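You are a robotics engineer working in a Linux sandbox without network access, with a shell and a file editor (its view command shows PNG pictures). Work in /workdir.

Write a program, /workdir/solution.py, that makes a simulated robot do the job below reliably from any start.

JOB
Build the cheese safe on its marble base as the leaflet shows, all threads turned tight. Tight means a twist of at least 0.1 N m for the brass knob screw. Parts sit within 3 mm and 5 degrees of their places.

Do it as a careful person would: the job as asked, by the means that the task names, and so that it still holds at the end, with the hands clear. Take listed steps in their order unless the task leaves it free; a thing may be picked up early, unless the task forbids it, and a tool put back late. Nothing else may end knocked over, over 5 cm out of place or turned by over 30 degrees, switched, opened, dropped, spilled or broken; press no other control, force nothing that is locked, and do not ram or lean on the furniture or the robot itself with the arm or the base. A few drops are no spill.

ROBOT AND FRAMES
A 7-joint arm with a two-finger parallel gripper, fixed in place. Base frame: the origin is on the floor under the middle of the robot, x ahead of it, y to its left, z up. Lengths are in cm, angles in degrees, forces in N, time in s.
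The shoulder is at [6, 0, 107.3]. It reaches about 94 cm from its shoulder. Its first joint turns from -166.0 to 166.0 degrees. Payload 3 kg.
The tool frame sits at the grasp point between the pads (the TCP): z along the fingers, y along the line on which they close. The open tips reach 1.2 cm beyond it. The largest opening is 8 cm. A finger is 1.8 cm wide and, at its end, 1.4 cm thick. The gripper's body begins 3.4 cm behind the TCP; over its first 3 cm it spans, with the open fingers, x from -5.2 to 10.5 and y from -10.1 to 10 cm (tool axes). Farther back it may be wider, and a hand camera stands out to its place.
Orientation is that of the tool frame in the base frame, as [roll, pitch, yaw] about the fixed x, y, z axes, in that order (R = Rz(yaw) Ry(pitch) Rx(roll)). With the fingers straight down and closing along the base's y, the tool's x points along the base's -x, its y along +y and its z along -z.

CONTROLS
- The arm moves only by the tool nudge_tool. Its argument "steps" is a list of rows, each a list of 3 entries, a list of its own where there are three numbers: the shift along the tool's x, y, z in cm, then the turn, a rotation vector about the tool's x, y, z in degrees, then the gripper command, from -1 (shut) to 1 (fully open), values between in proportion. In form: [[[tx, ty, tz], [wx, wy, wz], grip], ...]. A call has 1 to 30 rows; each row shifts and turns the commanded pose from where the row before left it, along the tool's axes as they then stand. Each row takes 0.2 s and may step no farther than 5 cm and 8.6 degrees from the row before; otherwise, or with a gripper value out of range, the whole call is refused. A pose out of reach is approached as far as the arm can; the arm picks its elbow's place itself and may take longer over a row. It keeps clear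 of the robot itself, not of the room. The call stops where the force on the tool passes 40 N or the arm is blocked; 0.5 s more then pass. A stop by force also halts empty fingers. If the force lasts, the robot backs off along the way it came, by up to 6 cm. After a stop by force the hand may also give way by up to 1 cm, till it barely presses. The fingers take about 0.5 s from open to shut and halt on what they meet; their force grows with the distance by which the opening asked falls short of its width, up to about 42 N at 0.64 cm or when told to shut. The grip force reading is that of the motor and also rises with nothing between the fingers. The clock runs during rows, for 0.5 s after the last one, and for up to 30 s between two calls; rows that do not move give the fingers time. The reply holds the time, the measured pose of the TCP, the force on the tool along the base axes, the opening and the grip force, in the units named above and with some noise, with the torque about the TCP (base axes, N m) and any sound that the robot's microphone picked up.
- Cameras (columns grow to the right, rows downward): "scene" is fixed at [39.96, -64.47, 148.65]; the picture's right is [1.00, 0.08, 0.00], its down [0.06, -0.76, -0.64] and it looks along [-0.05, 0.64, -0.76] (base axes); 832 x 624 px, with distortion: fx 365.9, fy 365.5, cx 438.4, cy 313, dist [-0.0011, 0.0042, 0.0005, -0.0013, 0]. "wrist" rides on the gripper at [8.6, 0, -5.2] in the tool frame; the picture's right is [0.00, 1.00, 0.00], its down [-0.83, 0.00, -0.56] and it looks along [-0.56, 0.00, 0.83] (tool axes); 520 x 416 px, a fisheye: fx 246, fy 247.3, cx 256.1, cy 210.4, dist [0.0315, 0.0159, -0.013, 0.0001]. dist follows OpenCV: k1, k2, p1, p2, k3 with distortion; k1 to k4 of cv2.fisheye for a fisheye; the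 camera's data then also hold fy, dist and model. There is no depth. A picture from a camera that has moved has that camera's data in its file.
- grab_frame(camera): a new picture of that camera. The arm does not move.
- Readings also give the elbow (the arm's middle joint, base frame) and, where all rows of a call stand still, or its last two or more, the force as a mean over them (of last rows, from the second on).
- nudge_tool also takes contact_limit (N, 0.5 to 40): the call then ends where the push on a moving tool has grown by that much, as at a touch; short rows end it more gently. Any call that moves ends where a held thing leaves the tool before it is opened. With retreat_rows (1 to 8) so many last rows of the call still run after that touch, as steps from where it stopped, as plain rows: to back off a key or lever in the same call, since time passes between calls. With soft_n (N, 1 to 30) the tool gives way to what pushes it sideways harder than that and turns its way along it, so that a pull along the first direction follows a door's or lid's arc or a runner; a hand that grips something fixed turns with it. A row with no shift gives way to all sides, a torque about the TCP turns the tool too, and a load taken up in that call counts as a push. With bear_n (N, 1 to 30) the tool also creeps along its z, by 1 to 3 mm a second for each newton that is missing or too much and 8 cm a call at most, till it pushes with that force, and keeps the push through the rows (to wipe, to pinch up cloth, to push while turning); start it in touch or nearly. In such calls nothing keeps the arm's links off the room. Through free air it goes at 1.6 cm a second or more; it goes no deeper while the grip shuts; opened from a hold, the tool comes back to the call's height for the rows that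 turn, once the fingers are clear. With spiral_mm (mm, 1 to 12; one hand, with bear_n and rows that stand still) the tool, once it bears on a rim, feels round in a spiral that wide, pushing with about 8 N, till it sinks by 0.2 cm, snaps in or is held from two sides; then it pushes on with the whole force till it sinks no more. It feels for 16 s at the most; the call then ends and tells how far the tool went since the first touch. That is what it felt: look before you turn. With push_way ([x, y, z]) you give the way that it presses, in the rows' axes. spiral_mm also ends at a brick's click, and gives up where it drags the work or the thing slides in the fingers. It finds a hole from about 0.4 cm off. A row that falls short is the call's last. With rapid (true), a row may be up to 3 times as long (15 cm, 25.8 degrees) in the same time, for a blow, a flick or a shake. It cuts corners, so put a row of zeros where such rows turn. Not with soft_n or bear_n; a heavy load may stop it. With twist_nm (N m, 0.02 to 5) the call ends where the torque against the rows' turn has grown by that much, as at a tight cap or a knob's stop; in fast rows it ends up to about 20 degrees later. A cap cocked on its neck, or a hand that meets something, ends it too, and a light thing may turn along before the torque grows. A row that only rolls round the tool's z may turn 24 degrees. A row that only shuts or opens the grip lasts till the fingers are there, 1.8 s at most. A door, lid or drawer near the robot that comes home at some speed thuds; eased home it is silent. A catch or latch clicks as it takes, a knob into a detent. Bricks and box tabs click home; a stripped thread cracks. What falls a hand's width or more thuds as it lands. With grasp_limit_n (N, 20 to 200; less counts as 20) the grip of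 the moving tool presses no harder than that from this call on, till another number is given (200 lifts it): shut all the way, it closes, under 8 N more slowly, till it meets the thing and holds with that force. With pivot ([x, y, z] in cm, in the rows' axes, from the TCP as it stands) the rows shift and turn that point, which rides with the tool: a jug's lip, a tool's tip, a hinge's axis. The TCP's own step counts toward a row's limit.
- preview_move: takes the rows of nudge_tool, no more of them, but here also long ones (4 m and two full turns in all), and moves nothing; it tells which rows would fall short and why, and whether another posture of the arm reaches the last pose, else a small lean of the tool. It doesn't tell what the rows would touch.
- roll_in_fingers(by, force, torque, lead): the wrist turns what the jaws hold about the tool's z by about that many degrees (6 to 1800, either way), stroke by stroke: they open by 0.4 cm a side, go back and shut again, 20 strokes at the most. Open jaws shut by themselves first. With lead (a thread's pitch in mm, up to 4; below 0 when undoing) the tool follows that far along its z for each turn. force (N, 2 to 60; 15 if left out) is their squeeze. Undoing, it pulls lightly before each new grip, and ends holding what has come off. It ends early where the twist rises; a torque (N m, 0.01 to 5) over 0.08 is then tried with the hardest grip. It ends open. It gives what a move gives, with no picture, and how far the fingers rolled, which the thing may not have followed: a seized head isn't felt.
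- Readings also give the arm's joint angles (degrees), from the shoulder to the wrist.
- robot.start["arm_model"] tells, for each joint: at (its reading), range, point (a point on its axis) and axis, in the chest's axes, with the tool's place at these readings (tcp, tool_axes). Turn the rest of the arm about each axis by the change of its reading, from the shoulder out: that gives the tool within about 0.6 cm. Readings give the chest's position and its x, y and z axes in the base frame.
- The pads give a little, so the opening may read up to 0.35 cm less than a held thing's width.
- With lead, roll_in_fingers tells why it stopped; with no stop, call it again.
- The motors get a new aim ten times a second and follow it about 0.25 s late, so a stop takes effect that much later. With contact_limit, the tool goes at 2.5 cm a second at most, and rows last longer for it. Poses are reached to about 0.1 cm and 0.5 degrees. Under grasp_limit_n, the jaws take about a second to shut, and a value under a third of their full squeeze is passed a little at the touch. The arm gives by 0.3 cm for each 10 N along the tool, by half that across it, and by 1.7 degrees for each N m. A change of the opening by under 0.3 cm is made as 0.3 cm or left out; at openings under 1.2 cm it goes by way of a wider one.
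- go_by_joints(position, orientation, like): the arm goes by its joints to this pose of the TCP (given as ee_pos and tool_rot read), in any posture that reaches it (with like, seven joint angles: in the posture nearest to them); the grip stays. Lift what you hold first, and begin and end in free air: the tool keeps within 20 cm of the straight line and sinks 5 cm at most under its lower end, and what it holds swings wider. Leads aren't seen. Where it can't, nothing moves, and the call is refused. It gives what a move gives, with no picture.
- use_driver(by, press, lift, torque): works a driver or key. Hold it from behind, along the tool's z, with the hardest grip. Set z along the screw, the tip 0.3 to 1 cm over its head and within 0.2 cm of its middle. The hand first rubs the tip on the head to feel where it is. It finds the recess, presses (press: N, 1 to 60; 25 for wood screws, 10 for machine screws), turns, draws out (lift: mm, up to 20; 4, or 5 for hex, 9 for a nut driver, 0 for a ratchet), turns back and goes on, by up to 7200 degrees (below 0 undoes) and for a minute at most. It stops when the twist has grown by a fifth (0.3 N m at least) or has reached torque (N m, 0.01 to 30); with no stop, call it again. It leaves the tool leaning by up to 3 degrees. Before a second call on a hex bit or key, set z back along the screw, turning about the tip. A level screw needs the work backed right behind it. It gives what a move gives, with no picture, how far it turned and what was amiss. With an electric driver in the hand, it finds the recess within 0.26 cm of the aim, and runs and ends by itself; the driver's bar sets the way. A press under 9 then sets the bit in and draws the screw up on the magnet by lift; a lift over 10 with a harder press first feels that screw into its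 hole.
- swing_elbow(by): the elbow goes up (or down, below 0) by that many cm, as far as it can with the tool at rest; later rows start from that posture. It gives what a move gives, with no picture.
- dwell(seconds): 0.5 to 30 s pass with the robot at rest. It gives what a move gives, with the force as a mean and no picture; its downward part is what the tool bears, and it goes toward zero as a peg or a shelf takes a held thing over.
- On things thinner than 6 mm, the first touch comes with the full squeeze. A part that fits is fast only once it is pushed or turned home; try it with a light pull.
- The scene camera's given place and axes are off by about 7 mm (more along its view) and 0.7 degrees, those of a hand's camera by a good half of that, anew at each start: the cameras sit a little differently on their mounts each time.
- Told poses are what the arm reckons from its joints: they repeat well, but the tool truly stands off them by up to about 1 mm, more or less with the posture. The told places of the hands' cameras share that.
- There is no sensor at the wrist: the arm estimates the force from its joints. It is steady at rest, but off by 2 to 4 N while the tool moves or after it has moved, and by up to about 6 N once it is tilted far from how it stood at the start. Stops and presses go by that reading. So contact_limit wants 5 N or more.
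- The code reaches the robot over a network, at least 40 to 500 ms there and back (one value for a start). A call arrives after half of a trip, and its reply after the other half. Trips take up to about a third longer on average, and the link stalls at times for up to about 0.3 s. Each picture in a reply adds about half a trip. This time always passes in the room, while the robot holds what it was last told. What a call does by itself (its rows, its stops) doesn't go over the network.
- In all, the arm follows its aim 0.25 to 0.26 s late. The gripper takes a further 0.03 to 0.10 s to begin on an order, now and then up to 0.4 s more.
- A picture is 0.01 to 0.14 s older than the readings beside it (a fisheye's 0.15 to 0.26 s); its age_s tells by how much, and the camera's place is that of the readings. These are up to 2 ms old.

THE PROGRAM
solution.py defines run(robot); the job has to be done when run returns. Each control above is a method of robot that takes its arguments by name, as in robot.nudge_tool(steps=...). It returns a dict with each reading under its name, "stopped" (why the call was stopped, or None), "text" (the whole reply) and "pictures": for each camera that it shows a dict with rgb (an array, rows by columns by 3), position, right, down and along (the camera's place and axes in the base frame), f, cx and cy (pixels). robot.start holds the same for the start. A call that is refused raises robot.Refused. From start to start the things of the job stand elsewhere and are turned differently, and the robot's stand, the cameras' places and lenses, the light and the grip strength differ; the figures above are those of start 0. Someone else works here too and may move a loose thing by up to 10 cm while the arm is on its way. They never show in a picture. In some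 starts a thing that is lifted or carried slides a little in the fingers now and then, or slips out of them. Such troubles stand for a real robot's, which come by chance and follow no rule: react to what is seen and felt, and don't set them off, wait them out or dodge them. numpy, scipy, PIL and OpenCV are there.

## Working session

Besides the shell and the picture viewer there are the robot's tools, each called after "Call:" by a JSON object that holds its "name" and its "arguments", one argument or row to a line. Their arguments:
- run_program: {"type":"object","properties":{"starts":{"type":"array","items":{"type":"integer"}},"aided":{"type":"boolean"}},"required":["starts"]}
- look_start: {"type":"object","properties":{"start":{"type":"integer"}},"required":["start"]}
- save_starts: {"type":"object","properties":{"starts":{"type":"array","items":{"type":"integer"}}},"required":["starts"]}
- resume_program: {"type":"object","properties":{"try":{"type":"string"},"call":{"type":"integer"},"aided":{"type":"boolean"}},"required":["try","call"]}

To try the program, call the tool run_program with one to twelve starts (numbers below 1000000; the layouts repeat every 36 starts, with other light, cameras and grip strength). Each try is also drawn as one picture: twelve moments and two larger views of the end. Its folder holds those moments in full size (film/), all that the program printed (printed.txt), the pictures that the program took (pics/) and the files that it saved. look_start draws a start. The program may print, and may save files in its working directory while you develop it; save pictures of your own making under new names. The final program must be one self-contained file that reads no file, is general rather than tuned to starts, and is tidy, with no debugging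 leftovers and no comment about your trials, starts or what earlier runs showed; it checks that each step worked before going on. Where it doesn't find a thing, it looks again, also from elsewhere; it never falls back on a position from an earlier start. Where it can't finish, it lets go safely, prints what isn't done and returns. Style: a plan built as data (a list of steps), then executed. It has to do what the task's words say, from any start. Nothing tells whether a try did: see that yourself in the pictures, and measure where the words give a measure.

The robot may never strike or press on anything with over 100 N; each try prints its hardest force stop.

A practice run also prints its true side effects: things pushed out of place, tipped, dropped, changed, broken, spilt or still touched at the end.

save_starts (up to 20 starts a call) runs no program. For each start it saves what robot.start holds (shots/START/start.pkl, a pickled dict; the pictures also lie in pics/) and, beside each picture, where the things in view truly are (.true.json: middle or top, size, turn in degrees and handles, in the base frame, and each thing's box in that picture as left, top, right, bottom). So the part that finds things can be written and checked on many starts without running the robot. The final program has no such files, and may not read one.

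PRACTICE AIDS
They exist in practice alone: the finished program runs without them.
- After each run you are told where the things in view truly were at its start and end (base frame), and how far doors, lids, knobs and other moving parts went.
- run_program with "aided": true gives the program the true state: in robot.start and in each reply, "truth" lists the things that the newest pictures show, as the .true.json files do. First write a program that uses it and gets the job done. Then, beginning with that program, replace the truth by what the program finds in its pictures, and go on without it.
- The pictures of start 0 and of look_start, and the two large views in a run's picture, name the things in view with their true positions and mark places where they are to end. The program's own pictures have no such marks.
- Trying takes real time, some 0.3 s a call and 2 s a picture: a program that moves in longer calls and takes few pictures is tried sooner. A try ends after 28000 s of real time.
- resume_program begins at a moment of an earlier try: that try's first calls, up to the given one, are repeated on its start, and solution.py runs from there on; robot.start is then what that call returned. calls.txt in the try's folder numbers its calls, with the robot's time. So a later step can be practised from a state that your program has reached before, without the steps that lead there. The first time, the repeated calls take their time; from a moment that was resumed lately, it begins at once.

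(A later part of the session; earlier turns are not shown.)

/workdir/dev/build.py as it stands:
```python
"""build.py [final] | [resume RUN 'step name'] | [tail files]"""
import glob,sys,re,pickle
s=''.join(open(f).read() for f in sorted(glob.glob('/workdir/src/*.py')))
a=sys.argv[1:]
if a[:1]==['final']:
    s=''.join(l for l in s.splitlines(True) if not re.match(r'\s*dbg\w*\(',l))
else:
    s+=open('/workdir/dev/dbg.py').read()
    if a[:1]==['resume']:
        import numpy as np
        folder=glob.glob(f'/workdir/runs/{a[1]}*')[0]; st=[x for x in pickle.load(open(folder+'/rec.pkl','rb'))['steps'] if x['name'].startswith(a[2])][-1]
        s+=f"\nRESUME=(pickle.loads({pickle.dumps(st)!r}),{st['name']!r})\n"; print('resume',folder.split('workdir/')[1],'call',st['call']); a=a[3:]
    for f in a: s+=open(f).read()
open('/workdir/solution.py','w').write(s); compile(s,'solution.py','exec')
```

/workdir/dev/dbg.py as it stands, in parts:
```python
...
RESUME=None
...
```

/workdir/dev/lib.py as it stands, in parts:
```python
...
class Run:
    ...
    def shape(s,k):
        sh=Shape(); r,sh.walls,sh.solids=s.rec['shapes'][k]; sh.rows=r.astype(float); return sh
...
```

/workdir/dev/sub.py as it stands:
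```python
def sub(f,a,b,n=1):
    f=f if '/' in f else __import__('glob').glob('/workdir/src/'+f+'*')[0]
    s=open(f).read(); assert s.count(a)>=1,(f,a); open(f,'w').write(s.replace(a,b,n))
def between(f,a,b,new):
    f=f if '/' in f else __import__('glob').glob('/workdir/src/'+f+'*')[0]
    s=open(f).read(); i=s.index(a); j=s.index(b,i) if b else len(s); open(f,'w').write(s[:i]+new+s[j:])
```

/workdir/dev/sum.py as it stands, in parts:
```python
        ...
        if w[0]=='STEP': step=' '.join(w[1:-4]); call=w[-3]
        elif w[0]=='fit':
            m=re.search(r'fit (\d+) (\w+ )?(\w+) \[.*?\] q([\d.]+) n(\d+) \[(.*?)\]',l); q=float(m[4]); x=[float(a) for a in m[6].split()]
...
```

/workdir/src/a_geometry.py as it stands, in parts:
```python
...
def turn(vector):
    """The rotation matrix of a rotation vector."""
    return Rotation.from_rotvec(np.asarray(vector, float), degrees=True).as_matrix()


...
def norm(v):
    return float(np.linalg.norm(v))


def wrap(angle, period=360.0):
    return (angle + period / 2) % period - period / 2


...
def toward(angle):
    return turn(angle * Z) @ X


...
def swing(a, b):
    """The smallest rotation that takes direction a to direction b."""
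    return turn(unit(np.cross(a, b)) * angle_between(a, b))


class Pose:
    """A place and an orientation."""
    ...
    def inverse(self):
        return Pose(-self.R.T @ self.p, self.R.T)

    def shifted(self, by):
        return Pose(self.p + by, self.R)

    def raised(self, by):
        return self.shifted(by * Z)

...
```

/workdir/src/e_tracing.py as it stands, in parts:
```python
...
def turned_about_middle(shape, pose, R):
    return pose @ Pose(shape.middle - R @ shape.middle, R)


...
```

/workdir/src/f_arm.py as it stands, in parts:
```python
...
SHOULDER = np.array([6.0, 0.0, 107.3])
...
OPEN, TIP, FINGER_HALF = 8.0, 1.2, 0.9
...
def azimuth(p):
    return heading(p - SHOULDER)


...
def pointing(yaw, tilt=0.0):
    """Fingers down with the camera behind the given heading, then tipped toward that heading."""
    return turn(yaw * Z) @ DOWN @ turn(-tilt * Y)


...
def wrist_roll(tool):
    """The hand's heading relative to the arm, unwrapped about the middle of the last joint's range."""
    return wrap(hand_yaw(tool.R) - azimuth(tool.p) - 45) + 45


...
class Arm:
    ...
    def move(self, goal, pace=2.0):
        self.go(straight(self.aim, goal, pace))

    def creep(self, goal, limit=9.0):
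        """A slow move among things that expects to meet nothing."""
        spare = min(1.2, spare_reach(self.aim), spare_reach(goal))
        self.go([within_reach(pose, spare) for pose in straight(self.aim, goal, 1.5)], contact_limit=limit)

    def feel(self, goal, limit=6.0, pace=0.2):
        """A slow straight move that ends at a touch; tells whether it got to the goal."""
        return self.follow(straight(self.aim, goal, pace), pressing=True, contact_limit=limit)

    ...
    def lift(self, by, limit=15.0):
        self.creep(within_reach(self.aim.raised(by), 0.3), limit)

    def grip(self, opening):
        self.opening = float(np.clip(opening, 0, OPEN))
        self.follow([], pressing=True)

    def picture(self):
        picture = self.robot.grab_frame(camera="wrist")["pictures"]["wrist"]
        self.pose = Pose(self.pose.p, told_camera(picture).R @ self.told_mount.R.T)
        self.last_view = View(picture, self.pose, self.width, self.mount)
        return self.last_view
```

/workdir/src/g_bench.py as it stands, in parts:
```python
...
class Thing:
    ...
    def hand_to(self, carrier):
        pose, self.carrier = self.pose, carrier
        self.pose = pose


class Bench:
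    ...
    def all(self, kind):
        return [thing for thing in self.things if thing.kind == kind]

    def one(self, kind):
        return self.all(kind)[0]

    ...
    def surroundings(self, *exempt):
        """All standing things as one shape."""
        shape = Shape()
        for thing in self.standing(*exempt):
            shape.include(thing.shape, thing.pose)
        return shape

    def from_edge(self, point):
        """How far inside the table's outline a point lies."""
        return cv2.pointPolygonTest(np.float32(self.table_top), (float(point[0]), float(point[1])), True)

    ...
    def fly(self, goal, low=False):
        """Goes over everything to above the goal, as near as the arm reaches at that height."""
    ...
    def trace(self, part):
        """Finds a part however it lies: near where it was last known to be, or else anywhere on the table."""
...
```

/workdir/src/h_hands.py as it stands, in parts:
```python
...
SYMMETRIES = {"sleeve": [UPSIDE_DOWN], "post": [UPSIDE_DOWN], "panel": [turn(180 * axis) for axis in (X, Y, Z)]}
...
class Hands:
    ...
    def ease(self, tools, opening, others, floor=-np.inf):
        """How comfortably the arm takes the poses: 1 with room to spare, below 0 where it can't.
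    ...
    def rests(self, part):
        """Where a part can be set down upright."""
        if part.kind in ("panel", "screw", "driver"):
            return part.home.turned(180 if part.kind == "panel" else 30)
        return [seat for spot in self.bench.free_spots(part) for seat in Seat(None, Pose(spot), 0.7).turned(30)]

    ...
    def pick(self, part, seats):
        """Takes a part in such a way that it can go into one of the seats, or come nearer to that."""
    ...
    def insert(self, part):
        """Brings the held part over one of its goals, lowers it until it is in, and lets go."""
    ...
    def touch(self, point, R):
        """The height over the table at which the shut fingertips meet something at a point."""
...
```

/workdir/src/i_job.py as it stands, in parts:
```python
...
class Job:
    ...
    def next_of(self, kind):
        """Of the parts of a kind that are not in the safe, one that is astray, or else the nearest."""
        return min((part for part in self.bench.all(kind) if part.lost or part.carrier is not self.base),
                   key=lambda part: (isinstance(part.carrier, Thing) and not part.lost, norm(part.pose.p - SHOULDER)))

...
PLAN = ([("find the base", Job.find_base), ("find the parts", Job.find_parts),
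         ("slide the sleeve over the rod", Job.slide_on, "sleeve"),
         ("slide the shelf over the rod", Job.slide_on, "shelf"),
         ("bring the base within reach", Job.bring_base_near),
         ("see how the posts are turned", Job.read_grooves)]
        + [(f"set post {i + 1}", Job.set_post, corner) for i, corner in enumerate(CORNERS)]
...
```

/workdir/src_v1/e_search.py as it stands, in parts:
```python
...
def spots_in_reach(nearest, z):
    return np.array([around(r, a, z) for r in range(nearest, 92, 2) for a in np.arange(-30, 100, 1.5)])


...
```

```bash
cd /workdir; python3 dev/sum.py 029 -v | cut -c1-210; tail -5 /tmp/top.txt
```

```text
== 029_start10 last: take the hand away 425 stuck {'set post 1': 1, 'set post 4': 1}
    [set post 1] fit58 held post q0.7 n82 [0.41, -0.45, -2.0, -0.72, -0.65, 0.05]  T [ 0.27 -0.34 -0.22] -0 tilt 0
    [set post 2] fit66 held post q0.96 n82 [0.04, 0.08, -2.29, -0.68, 1.0, -0.2]  T [ 0.05 0.1 -0.12] 0 tilt 0
    [bring the panels within reach] make way rack [-2.83 -2.83 0. ] -1.19 -0.22
    [bring the panels within reach] slide rack [-2.83 -2.83 0. ] 0.64 0.0
    [bring the panels within reach] MOVED rack [64.1 52.4 75.3] -> [61.6 49.7 75.3] calls 203 204
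    [bring the panels within reach] fit94 rack q0.49 n451 [-0.03, -0.35, -0.01, 0.0, 0.0, -0.29]  T [-0.43 -0.42 0.01] -180 tilt 0
    [bring the panels within reach] find again rack
    [bring the panels within reach] fit95 rack q0.51 n1272 [0.35, 0.52, 0.0, 0.0, 0.0, -0.33]  T [0. 0.07 0.01] -180 tilt 0
    [bring the panels within reach] fit96 rack q0.39 n1301 [1.65, -0.4, 0.0, 0.0, 0.0, -0.2]  T [-1.2 0.9 0.01] -180 tilt 0
    [bring the panels within reach] fit97 rack q0.43 n1244 [0.08, 0.25, 0.0, 0.0, 0.0, -0.34]  T [-2.27 -3.2 0.01] -180 tilt 0
    [bring the panels within reach] find rack []
    [bring the panels within reach] fit98 rack q0.47 n1450 [0.33, 0.52, 0.0, 0.0, 0.0, -0.44] 
    [bring the panels within reach] fit99 rack q0.28 n1451 [0.1, -0.1, 0.0, 0.0, 0.0, -0.19]  T [-2.75 1.2 0.01] -180 tilt 0
    [bring the panels within reach] fit100 rack q0.34 n1478 [-0.89, 1.39, 0.0, 0.0, 0.0, -0.33] 
    [bring the panels within reach] find rack []
    [bring the panels within reach] TROUBLE bring the panels within reach the rack was not found again
    [slide in panel 1] fit101 rack q0.49 n452 [-0.02, -0.37, -0.01, 0.0, 0.0, -0.27]  T [-0.42 -0.44 0. ] -180 tilt 0
    [slide in panel 1] find again rack
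    [slide in panel 1] fit102 rack q0.5 n1271 [0.33, 0.52, 0.0, 0.0, 0.0, -0.33]  T [-0.02 0.07 0.01] -180 tilt 0
    [slide in panel 1] fit103 rack q0.38 n1301 [1.63, -0.4, 0.0, 0.0, 0.0, -0.24]  T [-1.22 0.9 0.01] -180 tilt 0
    ...
    [slide in panel 1] fit123 rack q0.5 n1269 [0.34, 0.51, 0.0, 0.0, 0.0, -0.33]  T [-0.01 0.06 0.01] -180 tilt 0
    [slide in panel 1] fit124 rack q0.38 n1291 [1.65, -0.43, 0.0, 0.0, 0.0, -0.26]  T [-1.2 0.87 0.01] -180 tilt 0
    [slide in panel 1] fit125 rack q0.42 n1242 [0.07, 0.22, 0.0, 0.0, 0.0, -0.33]  T [-2.28 -3.23 0.01] -180 tilt 0
    [slide in panel 1] find rack []
    [slide in panel 1] fit126 rack q0.42 n1506 [-0.03, 0.01, 0.0, 0.0, 0.0, -0.41] 
    [slide in panel 1] fit127 rack q0.27 n1495 [0.04, -0.08, 0.0, 0.0, 0.0, 0.04]  T [-2.81 1.22 0.01] -179 tilt 0
    [slide in panel 1] fit128 rack q0.29 n1528 [-0.11, 0.08, 0.0, 0.0, 0.0, -0.06] 
    [slide in panel 1] find rack []
    [slide in panel 1] TROUBLE slide in panel 1 the rack was not found again
    [slide in panel 1] fit129 rack q0.52 n448 [0.36, 0.11, -0.0, 0.0, 0.0, -0.29]  T [-0.03 0.04 0.01] -180 tilt 0
    [slide in panel 1] find again rack
    [slide in panel 1] fit130 rack q0.5 n1270 [0.34, 0.51, 0.0, 0.0, 0.0, -0.31]  T [-0.01 0.06 0.01] -180 tilt 0
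    [slide in panel 1] fit131 rack q0.4 n1299 [1.65, -0.42, 0.0, 0.0, 0.0, -0.23]  T [-1.2 0.88 0.01] -180 tilt 0
    [slide in panel 1] fit132 rack q0.43 n1242 [0.06, 0.23, 0.0, 0.0, 0.0, -0.29]  T [-2.29 -3.22 0.01] -180 tilt 0
    [slide in panel 1] find rack []
    [slide in panel 1] fit133 rack q0.45 n1494 [0.32, 0.52, 0.0, 0.0, 0.0, -0.4] 
    [slide in panel 1] fit134 rack q0.29 n1492 [0.05, -0.07, 0.0, 0.0, 0.0, -0.29]  T [-2.8 1.23 0.01] -180 tilt 0
    [slide in panel 1] fit135 rack q0.29 n1531 [-0.18, 0.11, 0.0, 0.0, 0.0, -0.27] 
    [slide in panel 1] find rack []
    [slide in panel 1] TROUBLE slide in panel 1 the rack was not found again
== 029_start12 last: take the hand away 249 stuck {}
    [find the base] MOVED base [44.5 50.3 82.1] -> [39.9 52.5 82.1] calls 37 38
    [find the base] TROUBLE find the base the base could not be measured
    [find the base] elbow 5.11
    [see how the posts are turned] elbow 5.67
    [set post 4] call 210: stopped in row 26: the held thing left the tool; the commanded pose is now the measured on
    [set post 4] TROUBLE set post 4 it slipped out of the fingers
    [set post 4] TRACE post [47.54 62.89 74.38]
    [set post 4] TRUTH post [([45.6, 65.3, 80.0], 172.0, 0)]
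    [set post 4] fit82 fallen post q0.4 n792 [0.33, -0.02, 0.18, -0.27, -1.35, -1.6]  T [-0.05 -0.31 1.57] -49 tilt 0
    [set post 4] fit83 fallen post q0.43 n812 [-0.36, 0.36, -0.03, 0.66, 2.17, 1.76]  T [-0.36 0.08 1.25] 1 tilt 0
    [set post 4] fit84 fallen post q0.42 n759 [0.29, -0.27, -0.12, -2.87, -2.35, -3.54]  T [-0.19 -0.35 1.31] 41 tilt 0
    [set post 4] fit85 fallen post q0.44 n716 [-0.35, -0.25, -0.02, -2.86, 2.11, -0.18]  T [-0.37 -0.25 1.27] 89 tilt 0
    [set post 4] fit86 fallen post q0.41 n738 [0.21, -0.21, -0.13, -3.22, -2.09, -6.05]  T [-0.26 -0.33 1.29] 126 tilt 0
    [set post 4] fit87 fallen post q0.41 n658 [-0.44, -0.15, 0.04, -1.63, 2.11, -6.11]  T [-0.49 -0.46 1.32] 172 tilt 0
    [set post 4] fit88 fallen post q0.4 n766 [0.11, 0.03, -0.14, -0.97, -1.57, -2.46]  T [-0.29 -0.21 1.27] -138 tilt 0
    [set post 4] fit89 fallen post q0.45 n772 [-0.41, 0.37, 0.05, 3.14, 1.91, 4.01]  T [-0.42 -0.08 1.31] -87 tilt 0
    [set post 4] guess post (0.94, 0.32, 0.45, 0.02) 772 [45.18 65.22 81.31] 20.25
    [set post 4] fit90 fallen post q0.52 n490 [0.11, -0.01, -1.23, -8.11, 10.98, -0.76]  T [14.69 1.03 -6.07] 162 tilt 0
    [set post 4] fit91 fallen post q0.66 n502 [0.81, -0.44, -0.87, 1.5, 2.24, -3.47]  T [15.04 0.69 -7.05] -88 tilt 0
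    [set post 4] fit92 fallen post q0.47 n634 [0.36, -0.22, -1.19, -7.04, 11.93, -2.52]  T [14.83 0.94 -6.04] -86 tilt 0
    ...
    [set post 4] fit117 fallen post q0.49 n527 [0.62, -0.01, -0.09, 9.51, 7.69, -1.47]  T [14.69 0.58 -6.54] -84 tilt 0
    [set post 4] fit118 fallen post q0.42 n572 [0.26, -0.07, -0.51, -3.05, 1.56, -0.2]  T [14.42 0.44 -6.5 ] 4 tilt 0
    [set post 4] fit119 fallen post q0.46 n525 [0.61, -0.09, -0.1, 6.27, 7.11, -2.5]  T [14.61 0.57 -6.36] 92 tilt 0
    [set post 4] fit120 fallen post q0.46 n460 [0.38, -0.04, -0.81, -4.55, 3.93, -1.98]  T [14.43 0.63 -6.52] 95 tilt 0
    [set post 4] fit121 fallen post q0.48 n388 [0.46, -0.13, -0.05, 8.26, 8.6, -2.59]  T [14.46 0.52 -6.34] 96 tilt 0
    [set post 4] guess post (0.71, 0.28, 0.54, 1.09) 389 [53.27 43.02 74.44] 88.73
    [set post 4] fit122 fallen post q0.41 n568 [0.27, -0.29, -1.04, 4.01, -0.61, 0.24]  T [17.48 3.67 -6.85] 88 tilt 0
    [set post 4] fit123 fallen post q0.44 n588 [0.29, -0.13, 0.03, -3.05, -6.54, -0.75]  T [17.56 3.79 -5.87] 95 tilt 0
    [set post 4] fit124 fallen post q0.42 n678 [0.13, -0.23, -0.68, 8.4, 6.04, -0.31]  T [17.41 3.69 -6.65] 98 tilt 0
    [set post 4] fit125 fallen post q0.49 n596 [0.35, 0.01, 0.11, -4.18, -2.65, -2.0]  T [17.73 3.83 -6.15] 95 tilt 0
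    [set post 4] fit126 fallen post q0.45 n534 [0.1, -0.08, -0.15, 14.91, 15.59, -1.2]  T [17.44 3.79 -6.36] -84 tilt 0
    [set post 4] fit127 fallen post q0.53 n487 [0.32, 0.01, 0.17, -5.21, -3.48, -2.09]  T [17.71 3.83 -6.1 ] -84 tilt 0
    [set post 4] fit128 fallen post q0.46 n436 [-0.05, 0.06, -0.22, 2.36, 5.07, -2.93]  T [17.4 3.8 -6.59] -86 tilt 0
    [set post 4] fit129 fallen post q0.53 n452 [0.28, 0.04, 0.24, -4.34, -4.14, -1.78]  T [17.64 3.88 -5.92] -83 tilt 0
    [set post 4] guess post (0.81, 0.26, 0.53, 0.72) 487 [56.61 46.43 74.7 ] 90.35
    [set post 4] TRUTH post [([45.6, 65.3, 80.0], 172.0, 0)]
    [set post 4] TROUBLE set post 4 the hand cannot get at the post or at its place
    [set post 4] TROUBLE set post 4 the hand cannot get at the post or at its place
    [set post 4] TROUBLE set post 4 the hand cannot get at the post or at its place
    [set post 4] TROUBLE set post 4 the hand cannot get at the post or at its place
== 029_start28 last: take the hand away 292 stuck {}
    [find the base] MOVED base [45.3 44.2 82.1] -> [52.8 49.1 82.1] calls 37 38
    [find the base] TROUBLE find the base the base could not be measured
    [find the base] elbow 4.46
    [slide the sleeve over the rod] MOVED sleeve [33.7 27.3 76.1] -> [37.8 35.7 76.1] calls 96 97
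    [slide the sleeve over the rod] call 97: stopped in row 10: the held thing left the tool; the commanded pose is now the measured on
    [slide the sleeve over the rod] TROUBLE slide the sleeve over the rod it slipped out of the fingers
    [slide the sleeve over the rod] TRACE sleeve [39.24 39.48 74.33]
    [slide the sleeve over the rod] TRUTH sleeve [([37.8, 35.7, 76.1], 90.0, 0)]
    [slide the sleeve over the rod] fit26 fallen sleeve q0.89 n445 [-0.48, 0.67, 0.17, -3.14, 3.07, -0.02]  T [-0.08 0. 0.05] 119 tilt 0
    [slide the sleeve over the rod] guess sleeve (1.14, 0.17, 0.89, 0.27) 445 [37.72 35.7 76.15] 0.33
    [slide the sleeve over the rod] fit27 fallen sleeve q0.66 n47 [0.34, 0.59, -0.06, -2.25, -2.19, 1.22]  T [-21.18 22.24 10.49] -6 tilt 0
    [slide the sleeve over the rod] guess sleeve (0.78, 0.15, 0.66, 0.55) 47 [16.62 57.94 86.59] 126.75
    [slide the sleeve over the rod] fit28 fallen sleeve q0.33 n215 [-0.07, 0.26, -0.32, -0.21, 0.6, -2.55]  T [-13.95 15.43 -1.3 ] -126 tilt 0
    [slide the sleeve over the rod] guess sleeve (0.39, 0.11, 0.33, 0.51) 215 [23.85 51.13 74.8 ] 80.97
    [slide the sleeve over the rod] elbow 4.67
    [slide the sleeve over the rod] fit29 fallen sleeve q0.51 n446 [-0.18, -0.23, -0.5, -13.73, -0.93, 0.24]  T [-0.05 -0.07 -0.36] 166 tilt 0
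    [slide the sleeve over the rod] guess sleeve (0.83, 0.2, 0.51, 0.26) 446 [37.75 35.63 75.74] 7.14
    [slide the sleeve over the rod] TRUTH sleeve [([37.8, 35.7, 76.1], 90.0, 0)]
    [slide the sleeve over the rod] fit30 fallen sleeve q0.34 n89 [0.0, -0.01, -0.0, -0.19, -0.11, -0.01]  T [-0.05 -0.07 -0.36] 166 tilt 0
    [slide the sleeve over the rod] fit31 fallen sleeve q0.31 n89 [0.03, -0.01, 0.01, -0.03, -0.07, -0.01]  T [-0.02 -0.09 -0.35] 166 tilt 0
    ...
    [set post 3] call 276: stops so far: 1, the hardest at 40 N
    [set post 3] fit117 fallen post q0.46 n106 [0.03, -0.0, 0.03, -0.14, 0.07, 0.02]  T [-1.28 -0.99 3.22] 80 tilt 0
    [set post 3] call 278: stops so far: 1, the hardest at 40 N
    [set post 3] fit118 fallen post q0.22 n104 [-0.04, -0.01, 0.01, -0.19, 0.32, -0.03]  T [-1.33 -0.99 3.21] 80 tilt 0
    [set post 3] TROUBLE set post 3 the post could not be measured
    [set post 3] call 280: stops so far: 1, the hardest at 40 N
    [set post 3] call 281: stops so far: 1, the hardest at 40 N
    [set post 3] call 282: stops so far: 1, the hardest at 40 N
    [set post 3] call 283: stops so far: 1, the hardest at 40 N
    [set post 3] fit119 fallen post q0.4 n106 [0.02, 0.0, 0.02, -0.09, 0.08, 0.06]  T [-1.29 -0.99 3.21] 80 tilt 0
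    [set post 3] call 285: stops so far: 1, the hardest at 40 N
    [set post 3] fit120 fallen post q0.32 n104 [-0.04, 0.0, 0.01, -0.33, 0.12, -0.11]  T [-1.35 -0.97 3.2 ] 80 tilt 0
    [set post 3] call 287: stops so far: 1, the hardest at 40 N
    [set post 3] call 288: stops so far: 1, the hardest at 40 N
    [set post 3] call 289: stops so far: 1, the hardest at 40 N
    [set post 3] call 290: stops so far: 1, the hardest at 40 N
    [set post 3] call 291: stops so far: 1, the hardest at 40 N
    [set post 3] call 292: stops so far: 1, the hardest at 40 N
    [set post 3] TROUBLE set post 3 the fingers missed the post
    [take the hand away] call 293: stops so far: 1, the hardest at 40 N
== 029_start29 last: take the hand away 345 stuck {'set post 4': 2}
    [bring the base within reach] make way base [-6.74 -3.89 0. ] -0.41 -0.52
    [bring the base within reach] slide base [-6.74 -3.89 0. ] 1.0 0.0
    [bring the base within reach] MOVED base [55. 62.2 82.1] -> [49.1 58.6 82.1] calls 90 91
    grasp roof yaw -150.0 tilt 45.0 (0.61, 45.0, 0.0) [0. 0. 2.8] to base 0.0
    grasp knob yaw 50.0 tilt 15.0 (-0.21, 15.0, 0.0) [0. 0. 1.6] to base 0.0
    [put on the knob] TROUBLE put on the knob the arm was stopped (stopped in row 14: the force on the tool changed by as much as was asked; the commanded pose now lies on the row's line, as f
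    grasp knob yaw 50.0 tilt 15.0 (-0.21, 15.0, 0.0) [0. 0. 1.6] to base 0.0
    [put on the knob] TROUBLE put on the knob the arm was stopped (stopped in row 13: the force on the tool changed by as much as was asked; the commanded pose now lies on the row's line, as f
    grasp knob yaw 50.0 tilt 15.0 (-0.22, 15.0, 0.0) [0. 0. 1.6] to base 0.0
    [put on the knob] TROUBLE put on the knob the arm was stopped (stopped in row 14: the force on the tool changed by as much as was asked; the commanded pose now lies on the row's line, as f
    grasp knob yaw 50.0 tilt 15.0 (-0.2, 15.0, 0.0) [0. 0. 1.6] to base 0.0
    [put on the knob] TROUBLE put on the knob the arm was stopped (stopped in row 13: the force on the tool changed by as much as was asked; the commanded pose now lies on the row's line, as f
    grasp knob yaw 50.0 tilt 15.0 (-0.2, 15.0, 0.0) [0. 0. 1.6] to base 0.0
    [put on the knob] TROUBLE put on the knob the arm was stopped (stopped in row 14: the force on the tool changed by as much as was asked; the commanded pose now lies on the row's line, as f
== 029_start4 last: take the hand away 414 stuck {}
    [bring the panels within reach] make way rack [-2.41 -0.65 0. ] 1.25 -0.8
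    [bring the panels within reach] slide rack [-2.41 -0.65 0. ] 0.85 0.0
    [bring the panels within reach] MOVED rack [68.9 42.8 75.3] -> [66.8 42.2 75.3] calls 192 193
    [bring the panels within reach] fit87 rack q0.57 n451 [-0.12, -0.44, 0.0, 0.0, 0.0, -0.14]  T [-0.46 -0.46 0.02] 180 tilt 0
    [bring the panels within reach] find again rack
    [bring the panels within reach] fit88 rack q0.47 n1275 [0.06, -0.01, 0.0, 0.0, 0.0, -0.19]  T [-0.49 -0.46 0.01] 180 tilt 0
    [bring the panels within reach] fit89 rack q0.43 n1249 [-0.11, 0.04, 0.0, 0.0, 0.0, -0.31]  T [2.09 2.59 0.01] 180 tilt 0
    [bring the panels within reach] fit90 rack q0.31 n1277 [-0.25, 0.14, 0.0, 0.0, 0.0, -0.18]  T [-3.05 1.69 0.01] 180 tilt 0
    [bring the panels within reach] find rack []
    [bring the panels within reach] fit91 rack q0.41 n1547 [-0.12, 0.24, 0.0, 0.0, 0.0, -0.39] 
    [bring the panels within reach] fit92 rack q0.39 n1615 [0.03, 0.19, 0.0, 0.0, 0.0, -0.42] 
    [bring the panels within reach] fit93 rack q0.3 n1531 [0.11, 0.09, 0.0, 0.0, 0.0, 0.09] 
    [bring the panels within reach] find rack []
    [bring the panels within reach] TROUBLE bring the panels within reach the rack was not found again
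    [slide in panel 1] fit94 rack q0.56 n452 [-0.11, -0.4, 0.01, 0.0, 0.0, -0.24]  T [-0.45 -0.42 0.02] 180 tilt 0
    [slide in panel 1] find again rack
    [slide in panel 1] fit95 rack q0.46 n1273 [0.07, -0.02, 0.0, 0.0, 0.0, -0.19]  T [-0.48 -0.47 0.01] 180 tilt 0
    [slide in panel 1] fit96 rack q0.44 n1247 [-0.11, 0.04, 0.0, 0.0, 0.0, -0.26]  T [2.09 2.59 0.01] 180 tilt 0
    [slide in panel 1] fit97 rack q0.3 n1276 [-0.23, 0.13, 0.0, 0.0, 0.0, -0.19]  T [-3.03 1.68 0.01] 180 tilt 0
    [slide in panel 1] find rack []
    ...
    [slide in panel 1] fit116 rack q0.47 n1274 [0.06, 0.01, 0.0, 0.0, 0.0, -0.2]  T [-0.49 -0.44 0.01] 180 tilt 0
    [slide in panel 1] fit117 rack q0.45 n1248 [-0.11, 0.06, 0.0, 0.0, 0.0, -0.31]  T [2.09 2.61 0.01] 180 tilt 0
    [slide in panel 1] fit118 rack q0.31 n1277 [-0.22, 0.15, 0.0, 0.0, 0.0, -0.21]  T [-3.02 1.7 0.01] 180 tilt 0
    [slide in panel 1] find rack []
    [slide in panel 1] fit119 rack q0.42 n1681 [0.12, -0.01, 0.0, 0.0, 0.0, -0.4] 
    [slide in panel 1] fit120 rack q0.39 n1710 [0.03, 0.19, 0.0, 0.0, 0.0, -0.42] 
    [slide in panel 1] fit121 rack q0.3 n1587 [0.17, -0.19, 0.0, 0.0, 0.0, -0.12] 
    [slide in panel 1] find rack []
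    [slide in panel 1] TROUBLE slide in panel 1 the rack was not found again
    [slide in panel 1] fit122 rack q0.54 n452 [-0.13, -0.42, 0.01, 0.0, 0.0, -0.13]  T [-0.47 -0.43 0.02] 180 tilt 0
    [slide in panel 1] find again rack
    [slide in panel 1] fit123 rack q0.46 n1273 [0.09, -0.01, 0.0, 0.0, 0.0, -0.25]  T [-0.46 -0.46 0.01] 180 tilt 0
    [slide in panel 1] fit124 rack q0.44 n1249 [-0.08, 0.04, 0.0, 0.0, 0.0, -0.33]  T [2.12 2.59 0.01] 180 tilt 0
    [slide in panel 1] fit125 rack q0.31 n1275 [-0.18, 0.11, 0.0, 0.0, 0.0, -0.26]  T [-2.98 1.66 0.01] 180 tilt 0
    [slide in panel 1] find rack []
    [slide in panel 1] fit126 rack q0.41 n1680 [0.12, -0.0, 0.0, 0.0, 0.0, -0.39] 
    [slide in panel 1] fit127 rack q0.4 n1709 [0.04, 0.2, 0.0, 0.0, 0.0, -0.36] 
    [slide in panel 1] fit128 rack q0.3 n1575 [0.23, -0.05, 0.0, 0.0, 0.0, 0.02] 
    [slide in panel 1] find rack []
    [slide in panel 1] TROUBLE slide in panel 1 the rack was not found again
== 029_start6 last: take the hand away 82 stuck {}
    [slide the sleeve over the rod] call 51: stopped in row 6: the held thing left the tool; the commanded pose is now the measured one
    [slide the sleeve over the rod] TROUBLE slide the sleeve over the rod it slipped out of the fingers
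    [slide the sleeve over the rod] TRACE sleeve [60.86 36.69 74.29]
    [slide the sleeve over the rod] TRUTH sleeve [([60.6, 36.3, 75.2], 43.0, 90)]
    [slide the sleeve over the rod] fit20 fallen sleeve q0.4 n444 [-0.25, -0.25, -0.22, 5.27, -4.53, 2.35]  T [-0.69 0.47 0.17] 178 tilt 90
    [slide the sleeve over the rod] guess sleeve (0.67, 0.55, 0.4, 0.77) 444 [59.91 36.77 75.37] 157.49
    [slide the sleeve over the rod] fit21 fallen sleeve q0.32 n450 [-0.19, -0.1, -0.5, -0.86, -0.56, 0.53]  T [ 8.26 2.61 -1. ] 170 tilt 90
    [slide the sleeve over the rod] guess sleeve (0.49, 0.2, 0.32, 0.78) 450 [68.86 38.91 74.2 ] 89.81
    [slide the sleeve over the rod] fit22 fallen sleeve q0.4 n448 [0.28, -0.69, -0.2, -0.81, -0.79, -0.38]  T [ 8.87 -12.63 -1.16] -2 tilt 90
    [slide the sleeve over the rod] guess sleeve (0.45, 0.19, 0.4, 1.07) 448 [69.47 23.67 74.04] 93.43
    [slide the sleeve over the rod] fit23 fallen sleeve q0.7 n448 [0.1, 0.06, 0.28, -13.74, -12.78, -2.68]  T [-0.15 0.06 -0.05] 0 tilt 90
    [slide the sleeve over the rod] guess sleeve (1.16, 0.52, 0.7, 0.13) 448 [60.45 36.36 75.15] 89.34
    [slide the sleeve over the rod] TRUTH sleeve [([60.6, 36.3, 75.2], 43.0, 90)]
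    [slide the sleeve over the rod] TROUBLE slide the sleeve over the rod the hand cannot get at the sleeve or at its place
    [slide the sleeve over the rod] TROUBLE slide the sleeve over the rod the hand cannot get at the sleeve or at its place
    [slide the sleeve over the rod] TROUBLE slide the sleeve over the rod the hand cannot get at the sleeve or at its place
    [slide the sleeve over the rod] TROUBLE slide the sleeve over the rod the hand cannot get at the sleeve or at its place
== 029_start7 last: take the hand away 310 stuck {'set post 1': 1}
    [see how the posts are turned] elbow 4.1
    [bring the panels within reach] make way rack [-1.5 -2.6 0. ] 1.2 -0.6
    [bring the panels within reach] slide rack [-1.5 -2.6 0. ] 0.82 0.0
    [bring the panels within reach] MOVED rack [66.6 46.7 75.3] -> [65.3 44.7 75.3] calls 196 197
    [bring the panels within reach] fit88 rack q0.7 n450 [0.35, 0.6, 0.01, 0.0, 0.0, 0.54]  T [0.03 0.01 0.02] -180 tilt 0
    [slide in panel 4] call 277: stopped in row 5: the held thing left the tool; the commanded pose is now the measured one
    [slide in panel 4] TROUBLE slide in panel 4 it slipped out of the fingers
    [slide in panel 4] TRACE panel [67.06 47.67 74.32]
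    [slide in panel 4] TRUTH panel [([67.0, 45.2, 76.9], -37.0, 90)]
    [slide in panel 4] fit112 fallen panel q0.79 n442 [-0.21, 0.1, 0.13, 1.85, -1.52, 0.05]  T [-0.03 0.01 -0.03] -0 tilt 90
    [slide in panel 4] fit113 fallen panel q0.08 n684 [0.14, -0.96, 0.47, 1.28, -4.02, 1.39]  T [ 0.39 -0.96 0.73] 91 tilt 90
    [slide in panel 4] guess panel (1.25, 0.27, 0.79, 0.11) 442 [66.97 45.21 76.87] 89.36
    [slide in panel 4] fit114 fallen panel q0.17 n350 [0.3, 0.83, 0.12, -0.29, 2.34, -0.32]  T [ 5.97 -2.22 8.09] 110 tilt 0
    [slide in panel 4] fit115 fallen panel q0.11 n353 [-0.07, -0.06, 0.15, -0.88, 1.4, -0.22]  T [ 5.53 -3.13 8.29] -161 tilt 0
    [slide in panel 4] guess panel (0.36, 0.14, 0.17, 0.29) 350 [49.77 58.58 89.19] 91.75
    [slide in panel 4] fit116 fallen panel q0.71 n444 [-0.21, 0.1, 0.13, 1.99, -1.18, 0.72]  T [-0.01 0.01 -0.02] -0 tilt 90
    [slide in panel 4] fit117 fallen panel q0.06 n654 [-0.31, -0.51, 0.57, 1.86, -3.63, 2.22]  T [-0.05 -0.41 0.76] 91 tilt 90
    [slide in panel 4] guess panel (1.16, 0.29, 0.71, 0.16) 444 [66.99 45.21 76.88] 89.1
    [slide in panel 4] TRUTH panel [([67.0, 45.2, 76.9], -37.0, 90)]
    [slide in panel 4] TROUBLE slide in panel 4 the hand cannot get at the panel or at its place
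    [slide in panel 4] TROUBLE slide in panel 4 the hand cannot get at the panel or at its place
    [slide in panel 4] TROUBLE slide in panel 4 the hand cannot get at the panel or at its place
    [slide in panel 4] TROUBLE slide in panel 4 the hand cannot get at the panel or at its place
== 029_start8 last: take the hand away 387 stuck {}
    [set post 1] call 102: stopped in row 12: the held thing left the tool; the commanded pose is now the measured on
    [set post 1] TROUBLE set post 1 it slipped out of the fingers
    [set post 1] TRACE post [30.9 42.74 74.31]
    [set post 1] TRUTH post [([26.0, 43.4, 80.0], -76.0, 0)]
    [set post 1] fit51 fallen post q0.33 n779 [-0.13, 0.07, -0.06, 0.96, 1.08, -5.27]  T [ 0.01 -0.52 3.02] 105 tilt 0
    [set post 1] fit52 fallen post q0.38 n804 [-0.2, 0.45, -0.22, 1.48, 0.38, -2.96]  T [-0.16 -0.18 2.86] 152 tilt 0
    [set post 1] fit53 fallen post q0.34 n753 [0.04, 0.45, -0.49, 3.19, -0.32, 1.22]  T [-0.04 -0.33 2.62] -159 tilt 0
    [set post 1] fit54 fallen post q0.35 n777 [-0.16, 0.43, -0.29, 1.66, 0.38, -1.94]  T [-0.13 -0.2 2.79] -117 tilt 0
    [set post 1] fit55 fallen post q0.38 n789 [-0.6, 0.67, -0.19, 4.43, 4.29, 4.61]  T [-0.23 -0.2 2.88] -65 tilt 0
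    [set post 1] fit56 fallen post q0.34 n815 [-0.32, 0.3, -0.06, 1.6, 1.42, -2.23]  T [-0.19 -0.33 3.02] -27 tilt 0
    [set post 1] fit57 fallen post q0.38 n813 [-0.42, 0.6, -0.11, 3.47, 2.52, -5.64]  T [-0.14 -0.26 2.97] 15 tilt 0
    [set post 1] fit58 fallen post q0.36 n841 [-0.32, 0.38, -0.3, 1.11, 0.58, -5.5]  T [-0.23 -0.22 2.78] 59 tilt 0
    [set post 1] guess post (-0.04, 0.29, 0.38, 3.08) 813 [25.86 43.14 82.97] 6.9
    [set post 1] fit59 fallen post q0.35 n907 [-0.15, -0.09, 0.22, 1.06, -1.17, 3.11]  T [-1.69 1.57 3.24] 146 tilt 0
    [set post 1] fit60 fallen post q0.37 n786 [0.2, 0.03, 0.07, 0.34, 1.48, -2.75]  T [-1.47 1.56 3.05] -170 tilt 0
    [set post 1] fit61 fallen post q0.32 n740 [-0.1, 0.25, 0.7, 1.87, 1.36, -1.38]  T [-1.69 1.69 3.6 ] -114 tilt 0
    [set post 1] fit62 fallen post q0.38 n647 [0.38, 0.16, -0.07, 0.66, -0.1, -2.95]  T [-1.42 1.66 2.94] -78 tilt 0
    [set post 1] fit63 fallen post q0.33 n694 [0.05, 0.12, 0.44, 0.77, 1.34, -1.64]  T [-1.56 1.65 3.4 ] -40 tilt 0
    [set post 1] fit64 fallen post q0.4 n759 [0.53, 0.13, 0.01, 1.44, -1.77, -3.3]  T [-1.43 1.56 3.02] 13 tilt 0
    [set post 1] fit65 fallen post q0.33 n876 [-0.15, -0.06, 0.22, 0.91, -0.47, 2.24]  T [-1.69 1.58 3.23] 69 tilt 0
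    ...
    [set post 1] fit428 fallen post q0.31 n412 [0.01, 0.1, -0.11, 2.87, -1.99, 3.47]  T [-32.6 29.48 -4.69] 91 tilt 0
    [set post 1] fit429 fallen post q0.33 n475 [-0.02, -0.31, -0.15, -2.41, -0.81, 0.61]  T [-32.67 29.2 -4.61] 118 tilt 0
    [set post 1] fit430 fallen post q0.33 n455 [0.33, 0.29, 0.0, 7.28, -5.46, 6.41]  T [-32.39 29.59 -4.5 ] 160 tilt 0
    [set post 1] fit431 fallen post q0.32 n507 [-0.14, -0.09, 0.08, -0.29, 0.21, 0.61]  T [-32.73 29.29 -4.53] -152 tilt 0
    [set post 1] fit432 fallen post q0.3 n444 [0.16, 0.28, 0.04, 5.95, -3.76, 5.03]  T [-32.5 29.57 -4.53] -87 tilt 0
    [set post 1] fit433 fallen post q0.35 n481 [0.02, -0.61, -0.2, -9.82, 2.88, -5.16]  T [-32.61 28.97 -4.64] -68 tilt 0
    [set post 1] fit434 fallen post q0.3 n410 [-0.0, 0.06, -0.08, 2.63, -1.33, 2.99]  T [-32.59 29.42 -4.69] -27 tilt 0
    [set post 1] guess post (0.38, 0.12, 0.41, 0.9) 452 [-17.54 83.23 76.04] 50.44
    [set post 1] TRUTH post [([26.1, 43.5, 80.0], -72.0, 0)]
    [set post 1] fit435 fallen post q0.31 n395 [0.09, 0.04, 0.28, 2.62, -2.26, -1.4]  T [-33.12 31.38 -6.16] 11 tilt 0
    [set post 1] fit436 fallen post q0.33 n433 [-0.06, 0.22, 0.21, 8.25, 3.53, 1.18]  T [-33.1 31.34 -6.15] 7 tilt 0
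    [set post 1] fit437 fallen post q0.28 n496 [0.11, 0.03, -0.12, -0.51, -2.66, -1.7]  T [-33.13 31.4 -6.39] 4 tilt 0
    [set post 1] fit438 fallen post q0.28 n461 [-0.06, 0.12, 0.21, 6.08, 2.37, 0.24]  T [-33.16 31.31 -6.08] 6 tilt 0
    [set post 1] fit439 fallen post q0.3 n395 [0.14, 0.02, 0.02, -0.4, -3.5, -1.75]  T [-33.1 31.39 -6.32] -176 tilt 0
    [set post 1] fit440 fallen post q0.32 n354 [-0.04, 0.17, 0.35, 9.55, 2.36, 0.54]  T [-33.12 31.35 -6.19] -172 tilt 0
    [set post 1] fit441 fallen post q0.39 n293 [0.22, 0.1, 1.02, 5.4, -5.66, -2.06]  T [-33.02 31.51 -5.88] -177 tilt 0
    [set post 1] fit442 fallen post q0.48 n335 [0.02, 0.25, 0.43, 13.46, 2.44, 1.11]  T [-33.03 31.41 -6.36] -178 tilt 0
    [set post 1] guess post (0.48, 0.14, 0.48, 0.97) 335 [-17.83 85.61 74.44] 94.34
    [set post 1] TRUTH post [([26.1, 43.5, 80.0], -72.0, 0)]
    [set post 1] TROUBLE set post 1 the post was not found again
%CPU RES COMMAND|0.0 13704 process_a+|0.0 0 kthreadd|0.0 0 pool_work+|0.0 0 kworker/R+|0.0 0 kworker/R+|0.0 0 kworker/R+|0.0 0 kworker/R+|0.0 0 kworker/R+|
%CPU RES COMMAND|0.0 13704 process_a+|0.0 0 kthreadd|0.0 0 pool_work+|0.0 0 kworker/R+|0.0 0 kworker/R+|0.0 0 kworker/R+|0.0 0 kworker/R+|0.0 0 kworker/R+|
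%CPU RES COMMAND|4.9 24828 python3.13|0.0 13704 process_a+|0.0 0 kthreadd|0.0 0 pool_work+|0.0 0 kworker/R+|0.0 0 kworker/R+|0.0 0 kworker/R+|0.0 0 kworker/R+|
%CPU RES COMMAND|0.0 13704 process_a+|0.0 0 kthreadd|0.0 0 pool_work+|0.0 0 kworker/R+|0.0 0 kworker/R+|0.0 0 kworker/R+|0.0 0 kworker/R+|0.0 0 kworker/R+|
%CPU RES COMMAND|0.0 13704 process_a+|0.0 0 kthreadd|0.0 0 pool_work+|0.0 0 kworker/R+|0.0 0 kworker/R+|0.0 0 kworker/R+|0.0 0 kworker/R+|0.0 0 kworker/R+|
```

```bash
cd /workdir
python3 - <<'E'
import sys; sys.path.insert(0,'dev')
from sub import *
sub('/workdir/dev/sum.py',"        elif w[0]=='fit':","        elif w[0]=='fit' and w[2]=='fallen' or 'stops so far' in l and 'stopped in' not in l: pass\n        elif w[0]=='fit':")
E
cat > dev/e3.py <<'E'
def experiment(job):
    arm,b,h=job.arm,job.bench,job.hands
    p=[t for t in b.all('panel') if t.carrier is None][0]; p.fallen=True
    T=lambda: print('   truth',[(t['centre'],t['yaw'],t['tilt']) for t in _LAST[0].get('truth',[]) if t['name']=='gauze panel' and norm(np.array(t['centre'])[:2]-b.one('base').pose.p[:2])>9],'model',p.pose(p.shape.middle),p.pose.lean)
    arm.grip(0)
    for z in (5,9.2):
        pt=p.pose(z*Z); R=pointing(p.pose.yaw+90 if abs(wrap(p.pose.yaw+90-80))<90 else p.pose.yaw-90)
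        b.fly(Pose(pt,R)); print('touch',z,h.touch(pt,R))
    arm.grip(3.2)
    others=b.surroundings(p); best=[]
    for pose in [turned_about_middle(p.shape,p.pose,R) for R in [np.eye(3)]+SYMMETRIES['panel']]:
        for yaw in (90,-90):
            for tilt in range(-180,180,5):
                R=pointing(yaw,tilt); down=-(pose.R@R)[2,2]
                if abs(down-.707)<.03 and R[2,2]<-.6:
                    tool=Pose(pose([5.75,0,7.0]),pose.R@R); low=tool([(x,0,TIP) for x in(-.9,.9)]); k=low[:,2].argmin()
                    tool=tool.shifted(pose([5.75,0,7.0])-low[k]); best.append((h.ease([tool.raised(.3)],3.2,others),yaw,tilt,tool,pose)); print(best[-1][:3],tool.R[2])
    _,_,_,tool,p.pose=max(best,key=lambda e:e[0])
    b.fly(tool); arm.creep(tool.raised(2)); arm.picture(); print('missed',arm.feel(tool.raised(-.7),pace=.1),arm.pose.p-tool.p)
    arm.move(arm.aim.raised(.05)); arm.picture(); T(); arm.grip(0); print('width',arm.width); p.hand_to(arm); arm.picture(); T()
    arm.lift(4); arm.picture(); T(); arm.lift(8); arm.picture(); T()
    goal=Pose(arm.aim.p,swing(p.pose.R[:,2],Z)@arm.aim.R); arm.move(goal); arm.picture(); T(); print('width',arm.width)
    job.robot.grab_frame(camera='scene')
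    arm.move(arm.aim.raised(3)); arm.move(arm.aim.raised(-3)); job.robot.dwell(seconds=10); arm.picture(); T()
PLAN[:]=[(RESUME[1],lambda job:(experiment(job),sys.exit())),('end',lambda j:None)]
import sys
E
python3 dev/build.py resume 029_start7 'take the hand' dev/e3.py
```

```text
resume runs/029_start7 call 310
```

Call:
{"name": "resume_program", "arguments": {
  "try": "029_start7",
  "call": 310,
  "aided": true
}}

```text
start 7: the program ran to its end; ended at 843 s after 33 calls; force stops 0; side effects: cs driver is still touched; picture: runs/030_start7/film.png
truly, at the start (base frame, cm): marble base middle [48.7, 55.9, 82.1], turned -45.0 degrees; beech spacer sleeve middle [44.1, 41.5, 76.1], turned 161.0 degrees; round cheese shelf middle [25.8, 59.9, 75.1], turned -52.0 degrees; grooved post middle [13.6, 71.9, 80.8], turned -33.0 degrees; grooved post middle [18.6, 68.6, 80.8], turned -33.0 degrees; grooved post middle [21.9, 73.6, 80.8], turned -33.0 degrees; grooved post middle [16.9, 76.9, 80.8], turned -33.0 degrees; gauze panel middle [61.9, 42.9, 79.7], turned -51.0 degrees; gauze panel middle [65.0, 45.4, 79.7], turned -51.0 degrees; gauze panel middle [68.1, 48.0, 79.7], turned -51.0 degrees; gauze panel middle [71.2, 50.5, 79.7], turned -51.0 degrees; green safe roof middle [35.6, 82.2, 75.4], turned -152.0 degrees; white china knob middle [54.9, 31.2, 75.0], turned 171.0 degrees; brass knob screw middle [72.7, 33.2, 78.0], turned -50.0 degrees; cross screwdriver middle [77.1, 36.9, 84.8], turned -144.0 degrees; screwdriver holder middle [75.0, 35.1, 76.2], turned -50.0 degrees
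truly, at the end (base frame, cm): marble base middle [48.7, 55.9, 82.1], turned -45.0 degrees; beech spacer sleeve middle [48.7, 55.9, 78.3], turned 174.0 degrees; round cheese shelf middle [48.8, 55.8, 81.5], turned -55.0 degrees; grooved post middle [38.8, 55.8, 80.8], turned -45.0 degrees; grooved post middle [48.7, 65.8, 80.8], turned -135.0 degrees; grooved post middle [48.8, 45.9, 80.8], turned 45.0 degrees; grooved post middle [58.7, 55.9, 80.8], turned 135.0 degrees; gauze panel middle [43.8, 60.8, 81.1], turned 45.0 degrees; gauze panel middle [43.8, 50.9, 81.1], turned 135.0 degrees; gauze panel middle [53.7, 51.0, 81.1], turned 45.0 degrees; gauze panel middle [67.2, 45.1, 76.9], turned -37.0 degrees; green safe roof middle [35.6, 82.2, 75.4], turned -152.0 degrees; white china knob middle [54.9, 31.2, 75.0], turned 171.0 degrees; brass knob screw middle [72.7, 33.2, 78.0], turned -50.0 degrees; cross screwdriver middle [77.1, 37.2, 84.8], turned -125.0 degrees; screwdriver holder middle [75.0, 35.1, 76.2], turned -50.0 degrees
touch 5 3.2243791148199676
touch 9.2 3.1943791148199665
(np.float64(0.19901828167689217), 90, -45) [-0.7  -0.01 -0.72]
(-0.7815219822127991, -90, 45) [ 0.7   0.01 -0.72]
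(-12.369406034461653, 90, 45) [ 0.72 -0.01 -0.7 ]
(-12.369406034461653, -90, -45) [-0.72  0.01 -0.7 ]
(-10.48639999513869, 90, -45) [-0.72  0.01 -0.7 ]
(-10.48639999513869, -90, 45) [ 0.72 -0.01 -0.7 ]
(np.float64(-1.3580953342111322), 90, 45) [ 0.7   0.01 -0.72]
(np.float64(-1.3383092128685117), -90, -45) [-0.7  -0.01 -0.72]
missed False [ 0.01 -0.12  0.27]
   truth [([67.0, 45.2, 76.9], -37.0, 90)] model [66.99 45.21 76.88] 89.1007082035772
width 0.0
   truth [([67.2, 45.1, 76.9], -37.0, 90)] model [66.99 45.21 76.88] 89.13343596449208
   truth [([67.2, 45.1, 76.9], -37.0, 90)] model [66.95 45.24 80.86] 89.12870807725167
   truth [([67.2, 45.1, 76.9], -37.0, 90)] model [66.99 45.19 88.91] 89.12430615872347
   truth [([67.2, 45.1, 76.9], -37.0, 90)] model [65.37 43.12 87.81] 31.22240019042648
width 0.0
   truth [([67.2, 45.1, 76.9], -37.0, 90)] model [65.76 43.32 88.53] 32.065549555478945
```

```bash
cd /workdir
cat > dev/e4.py <<'E'
def experiment(job):
    arm,b,h=job.arm,job.bench,job.hands
    p=job.next_of('panel'); h.pick(p,h.rests(p))
    spots=spots_in_reach(50,b.table_z); rooms=cKDTree(b.surroundings(p).cloud[:,:2]).query(spots[:,:2])[0]
    m=[min(r,b.from_edge(s)+4)-max(0,norm(s-SHOULDER)-72) for s,r in zip(spots,rooms)]; spot=spots[np.argmax(m)]; print(spot,max(m))
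    yaw=azimuth(spot); goal=Pose(spot+4*toward(yaw+90),turn(yaw*Z)@turn(12*X)); tool=goal@p.place.inverse()
    if abs(wrist_roll(tool))>100: goal=goal@Pose(R=turn(180*Z)); tool=goal@p.place.inverse()
    b.fly(tool); arm.creep(tool.raised(.3)); arm.grip(8); p.hand_to(None); arm.lift(6); b.fly(arm.aim); b.trace(p)
    print(p.pose(p.shape.middle),p.pose.lean,[(t['centre'],t['yaw'],t['tilt']) for t in _LAST[0].get('truth',[]) if t['name']=='gauze panel'])
PLAN[:]=[(RESUME[1],experiment),('end',lambda j:None)]
E
python3 dev/build.py resume 028_start2 'slide in panel 1' dev/e4.py
```

```text
resume runs/028_start2 call 215
```

Call:
{"name": "resume_program", "arguments": {
  "try": "028_start2",
  "call": 215,
  "aided": true
}}

```text
start 2: the program crashed; ended at 485 s after 2 calls; force stops 0; side effects: none; picture: runs/031_start2/film.png
truly, at the start (base frame, cm): marble base middle [46.0, 51.3, 82.1], turned -137.0 degrees; beech spacer sleeve middle [32.7, 32.9, 76.1], turned -39.0 degrees; round cheese shelf middle [20.6, 58.2, 75.1], turned -69.0 degrees; grooved post middle [5.0, 67.6, 80.8], turned -37.0 degrees; grooved post middle [9.8, 64.0, 80.8], turned -37.0 degrees; grooved post middle [13.4, 68.8, 80.8], turned -37.0 degrees; grooved post middle [8.7, 72.4, 80.8], turned -37.0 degrees; gauze panel middle [56.3, 32.6, 79.7], turned -43.0 degrees; gauze panel middle [59.0, 35.5, 79.7], turned -43.0 degrees; gauze panel middle [61.8, 38.4, 79.7], turned -43.0 degrees; gauze panel middle [64.5, 41.3, 79.7], turned -43.0 degrees; green safe roof middle [34.2, 72.3, 75.4], turned -46.0 degrees; white china knob middle [68.9, 49.1, 75.0], turned -135.0 degrees; panel holder middle [60.4, 37.0, 75.3], turned -43.0 degrees; cross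 screwdriver middle [74.9, 27.1, 84.8], turned -152.0 degrees; screwdriver holder middle [72.6, 25.6, 76.2], turned -58.0 degrees
truly, at the end (base frame, cm): marble base middle [46.0, 51.3, 82.1], turned -137.0 degrees; round cheese shelf middle [46.0, 51.4, 81.5], turned -91.0 degrees; grooved post middle [36.1, 51.6, 80.8], turned -47.0 degrees; grooved post middle [46.3, 61.2, 80.8], turned -136.0 degrees; grooved post middle [45.7, 41.4, 80.8], turned 43.0 degrees; grooved post middle [55.9, 51.0, 80.8], turned 133.0 degrees; gauze panel middle [56.3, 32.6, 79.7], turned -43.0 degrees; gauze panel middle [59.0, 35.5, 79.7], turned -43.0 degrees; gauze panel middle [61.8, 38.4, 79.7], turned -43.0 degrees; gauze panel middle [64.5, 41.3, 79.7], turned -43.0 degrees; green safe roof middle [34.2, 72.3, 75.4], turned -46.0 degrees; white china knob middle [68.9, 49.1, 75.0], turned -135.0 degrees; brass knob screw middle [70.1, 24.0, 78.0], turned -58.0 degrees; panel holder middle [60.4, 37.0, 75.3], turned -43.0 degrees; leaflet middle [75.0, 68.6, 87.3], turned -44.0 degrees; cross screwdriver middle [74.9, 27.1, 84.8], turned -152.0 degrees
Traceback (most recent call last):
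  File "solution.py", line 2286, in run
    _run(robot)
    ~~~~^^^^^^^
  File "solution.py", line 2215, in run
    if not attempt(job, *entry):
           ~~~~~~~^^^^^^^^^^^^^
  File "solution.py", line 2204, in attempt
    step(job, *arguments)
    ~~~~^^^^^^^^^^^^^^^^^
  File "solution.py", line 2293, in experiment
    p=job.next_of('panel'); h.pick(p,h.rests(p))
                                     ~~~~~~~^^^
  File "solution.py", line 1678, in rests
    return part.home.turned(180 if part.kind == "panel" else 30)
           ^^^^^^^^^^^^^^^^
AttributeError: 'NoneType' object has no attribute 'turned'
```

```bash
cd /workdir; sed -i "s/h.pick(p,h.rests(p))/h.pick(p,Seat(p.carrier,p.place,1.8).turned(180))/" dev/e4.py; python3 dev/build.py resume 028_start2 'slide in panel 1' dev/e4.py
```

```text
resume runs/028_start2 call 215
```

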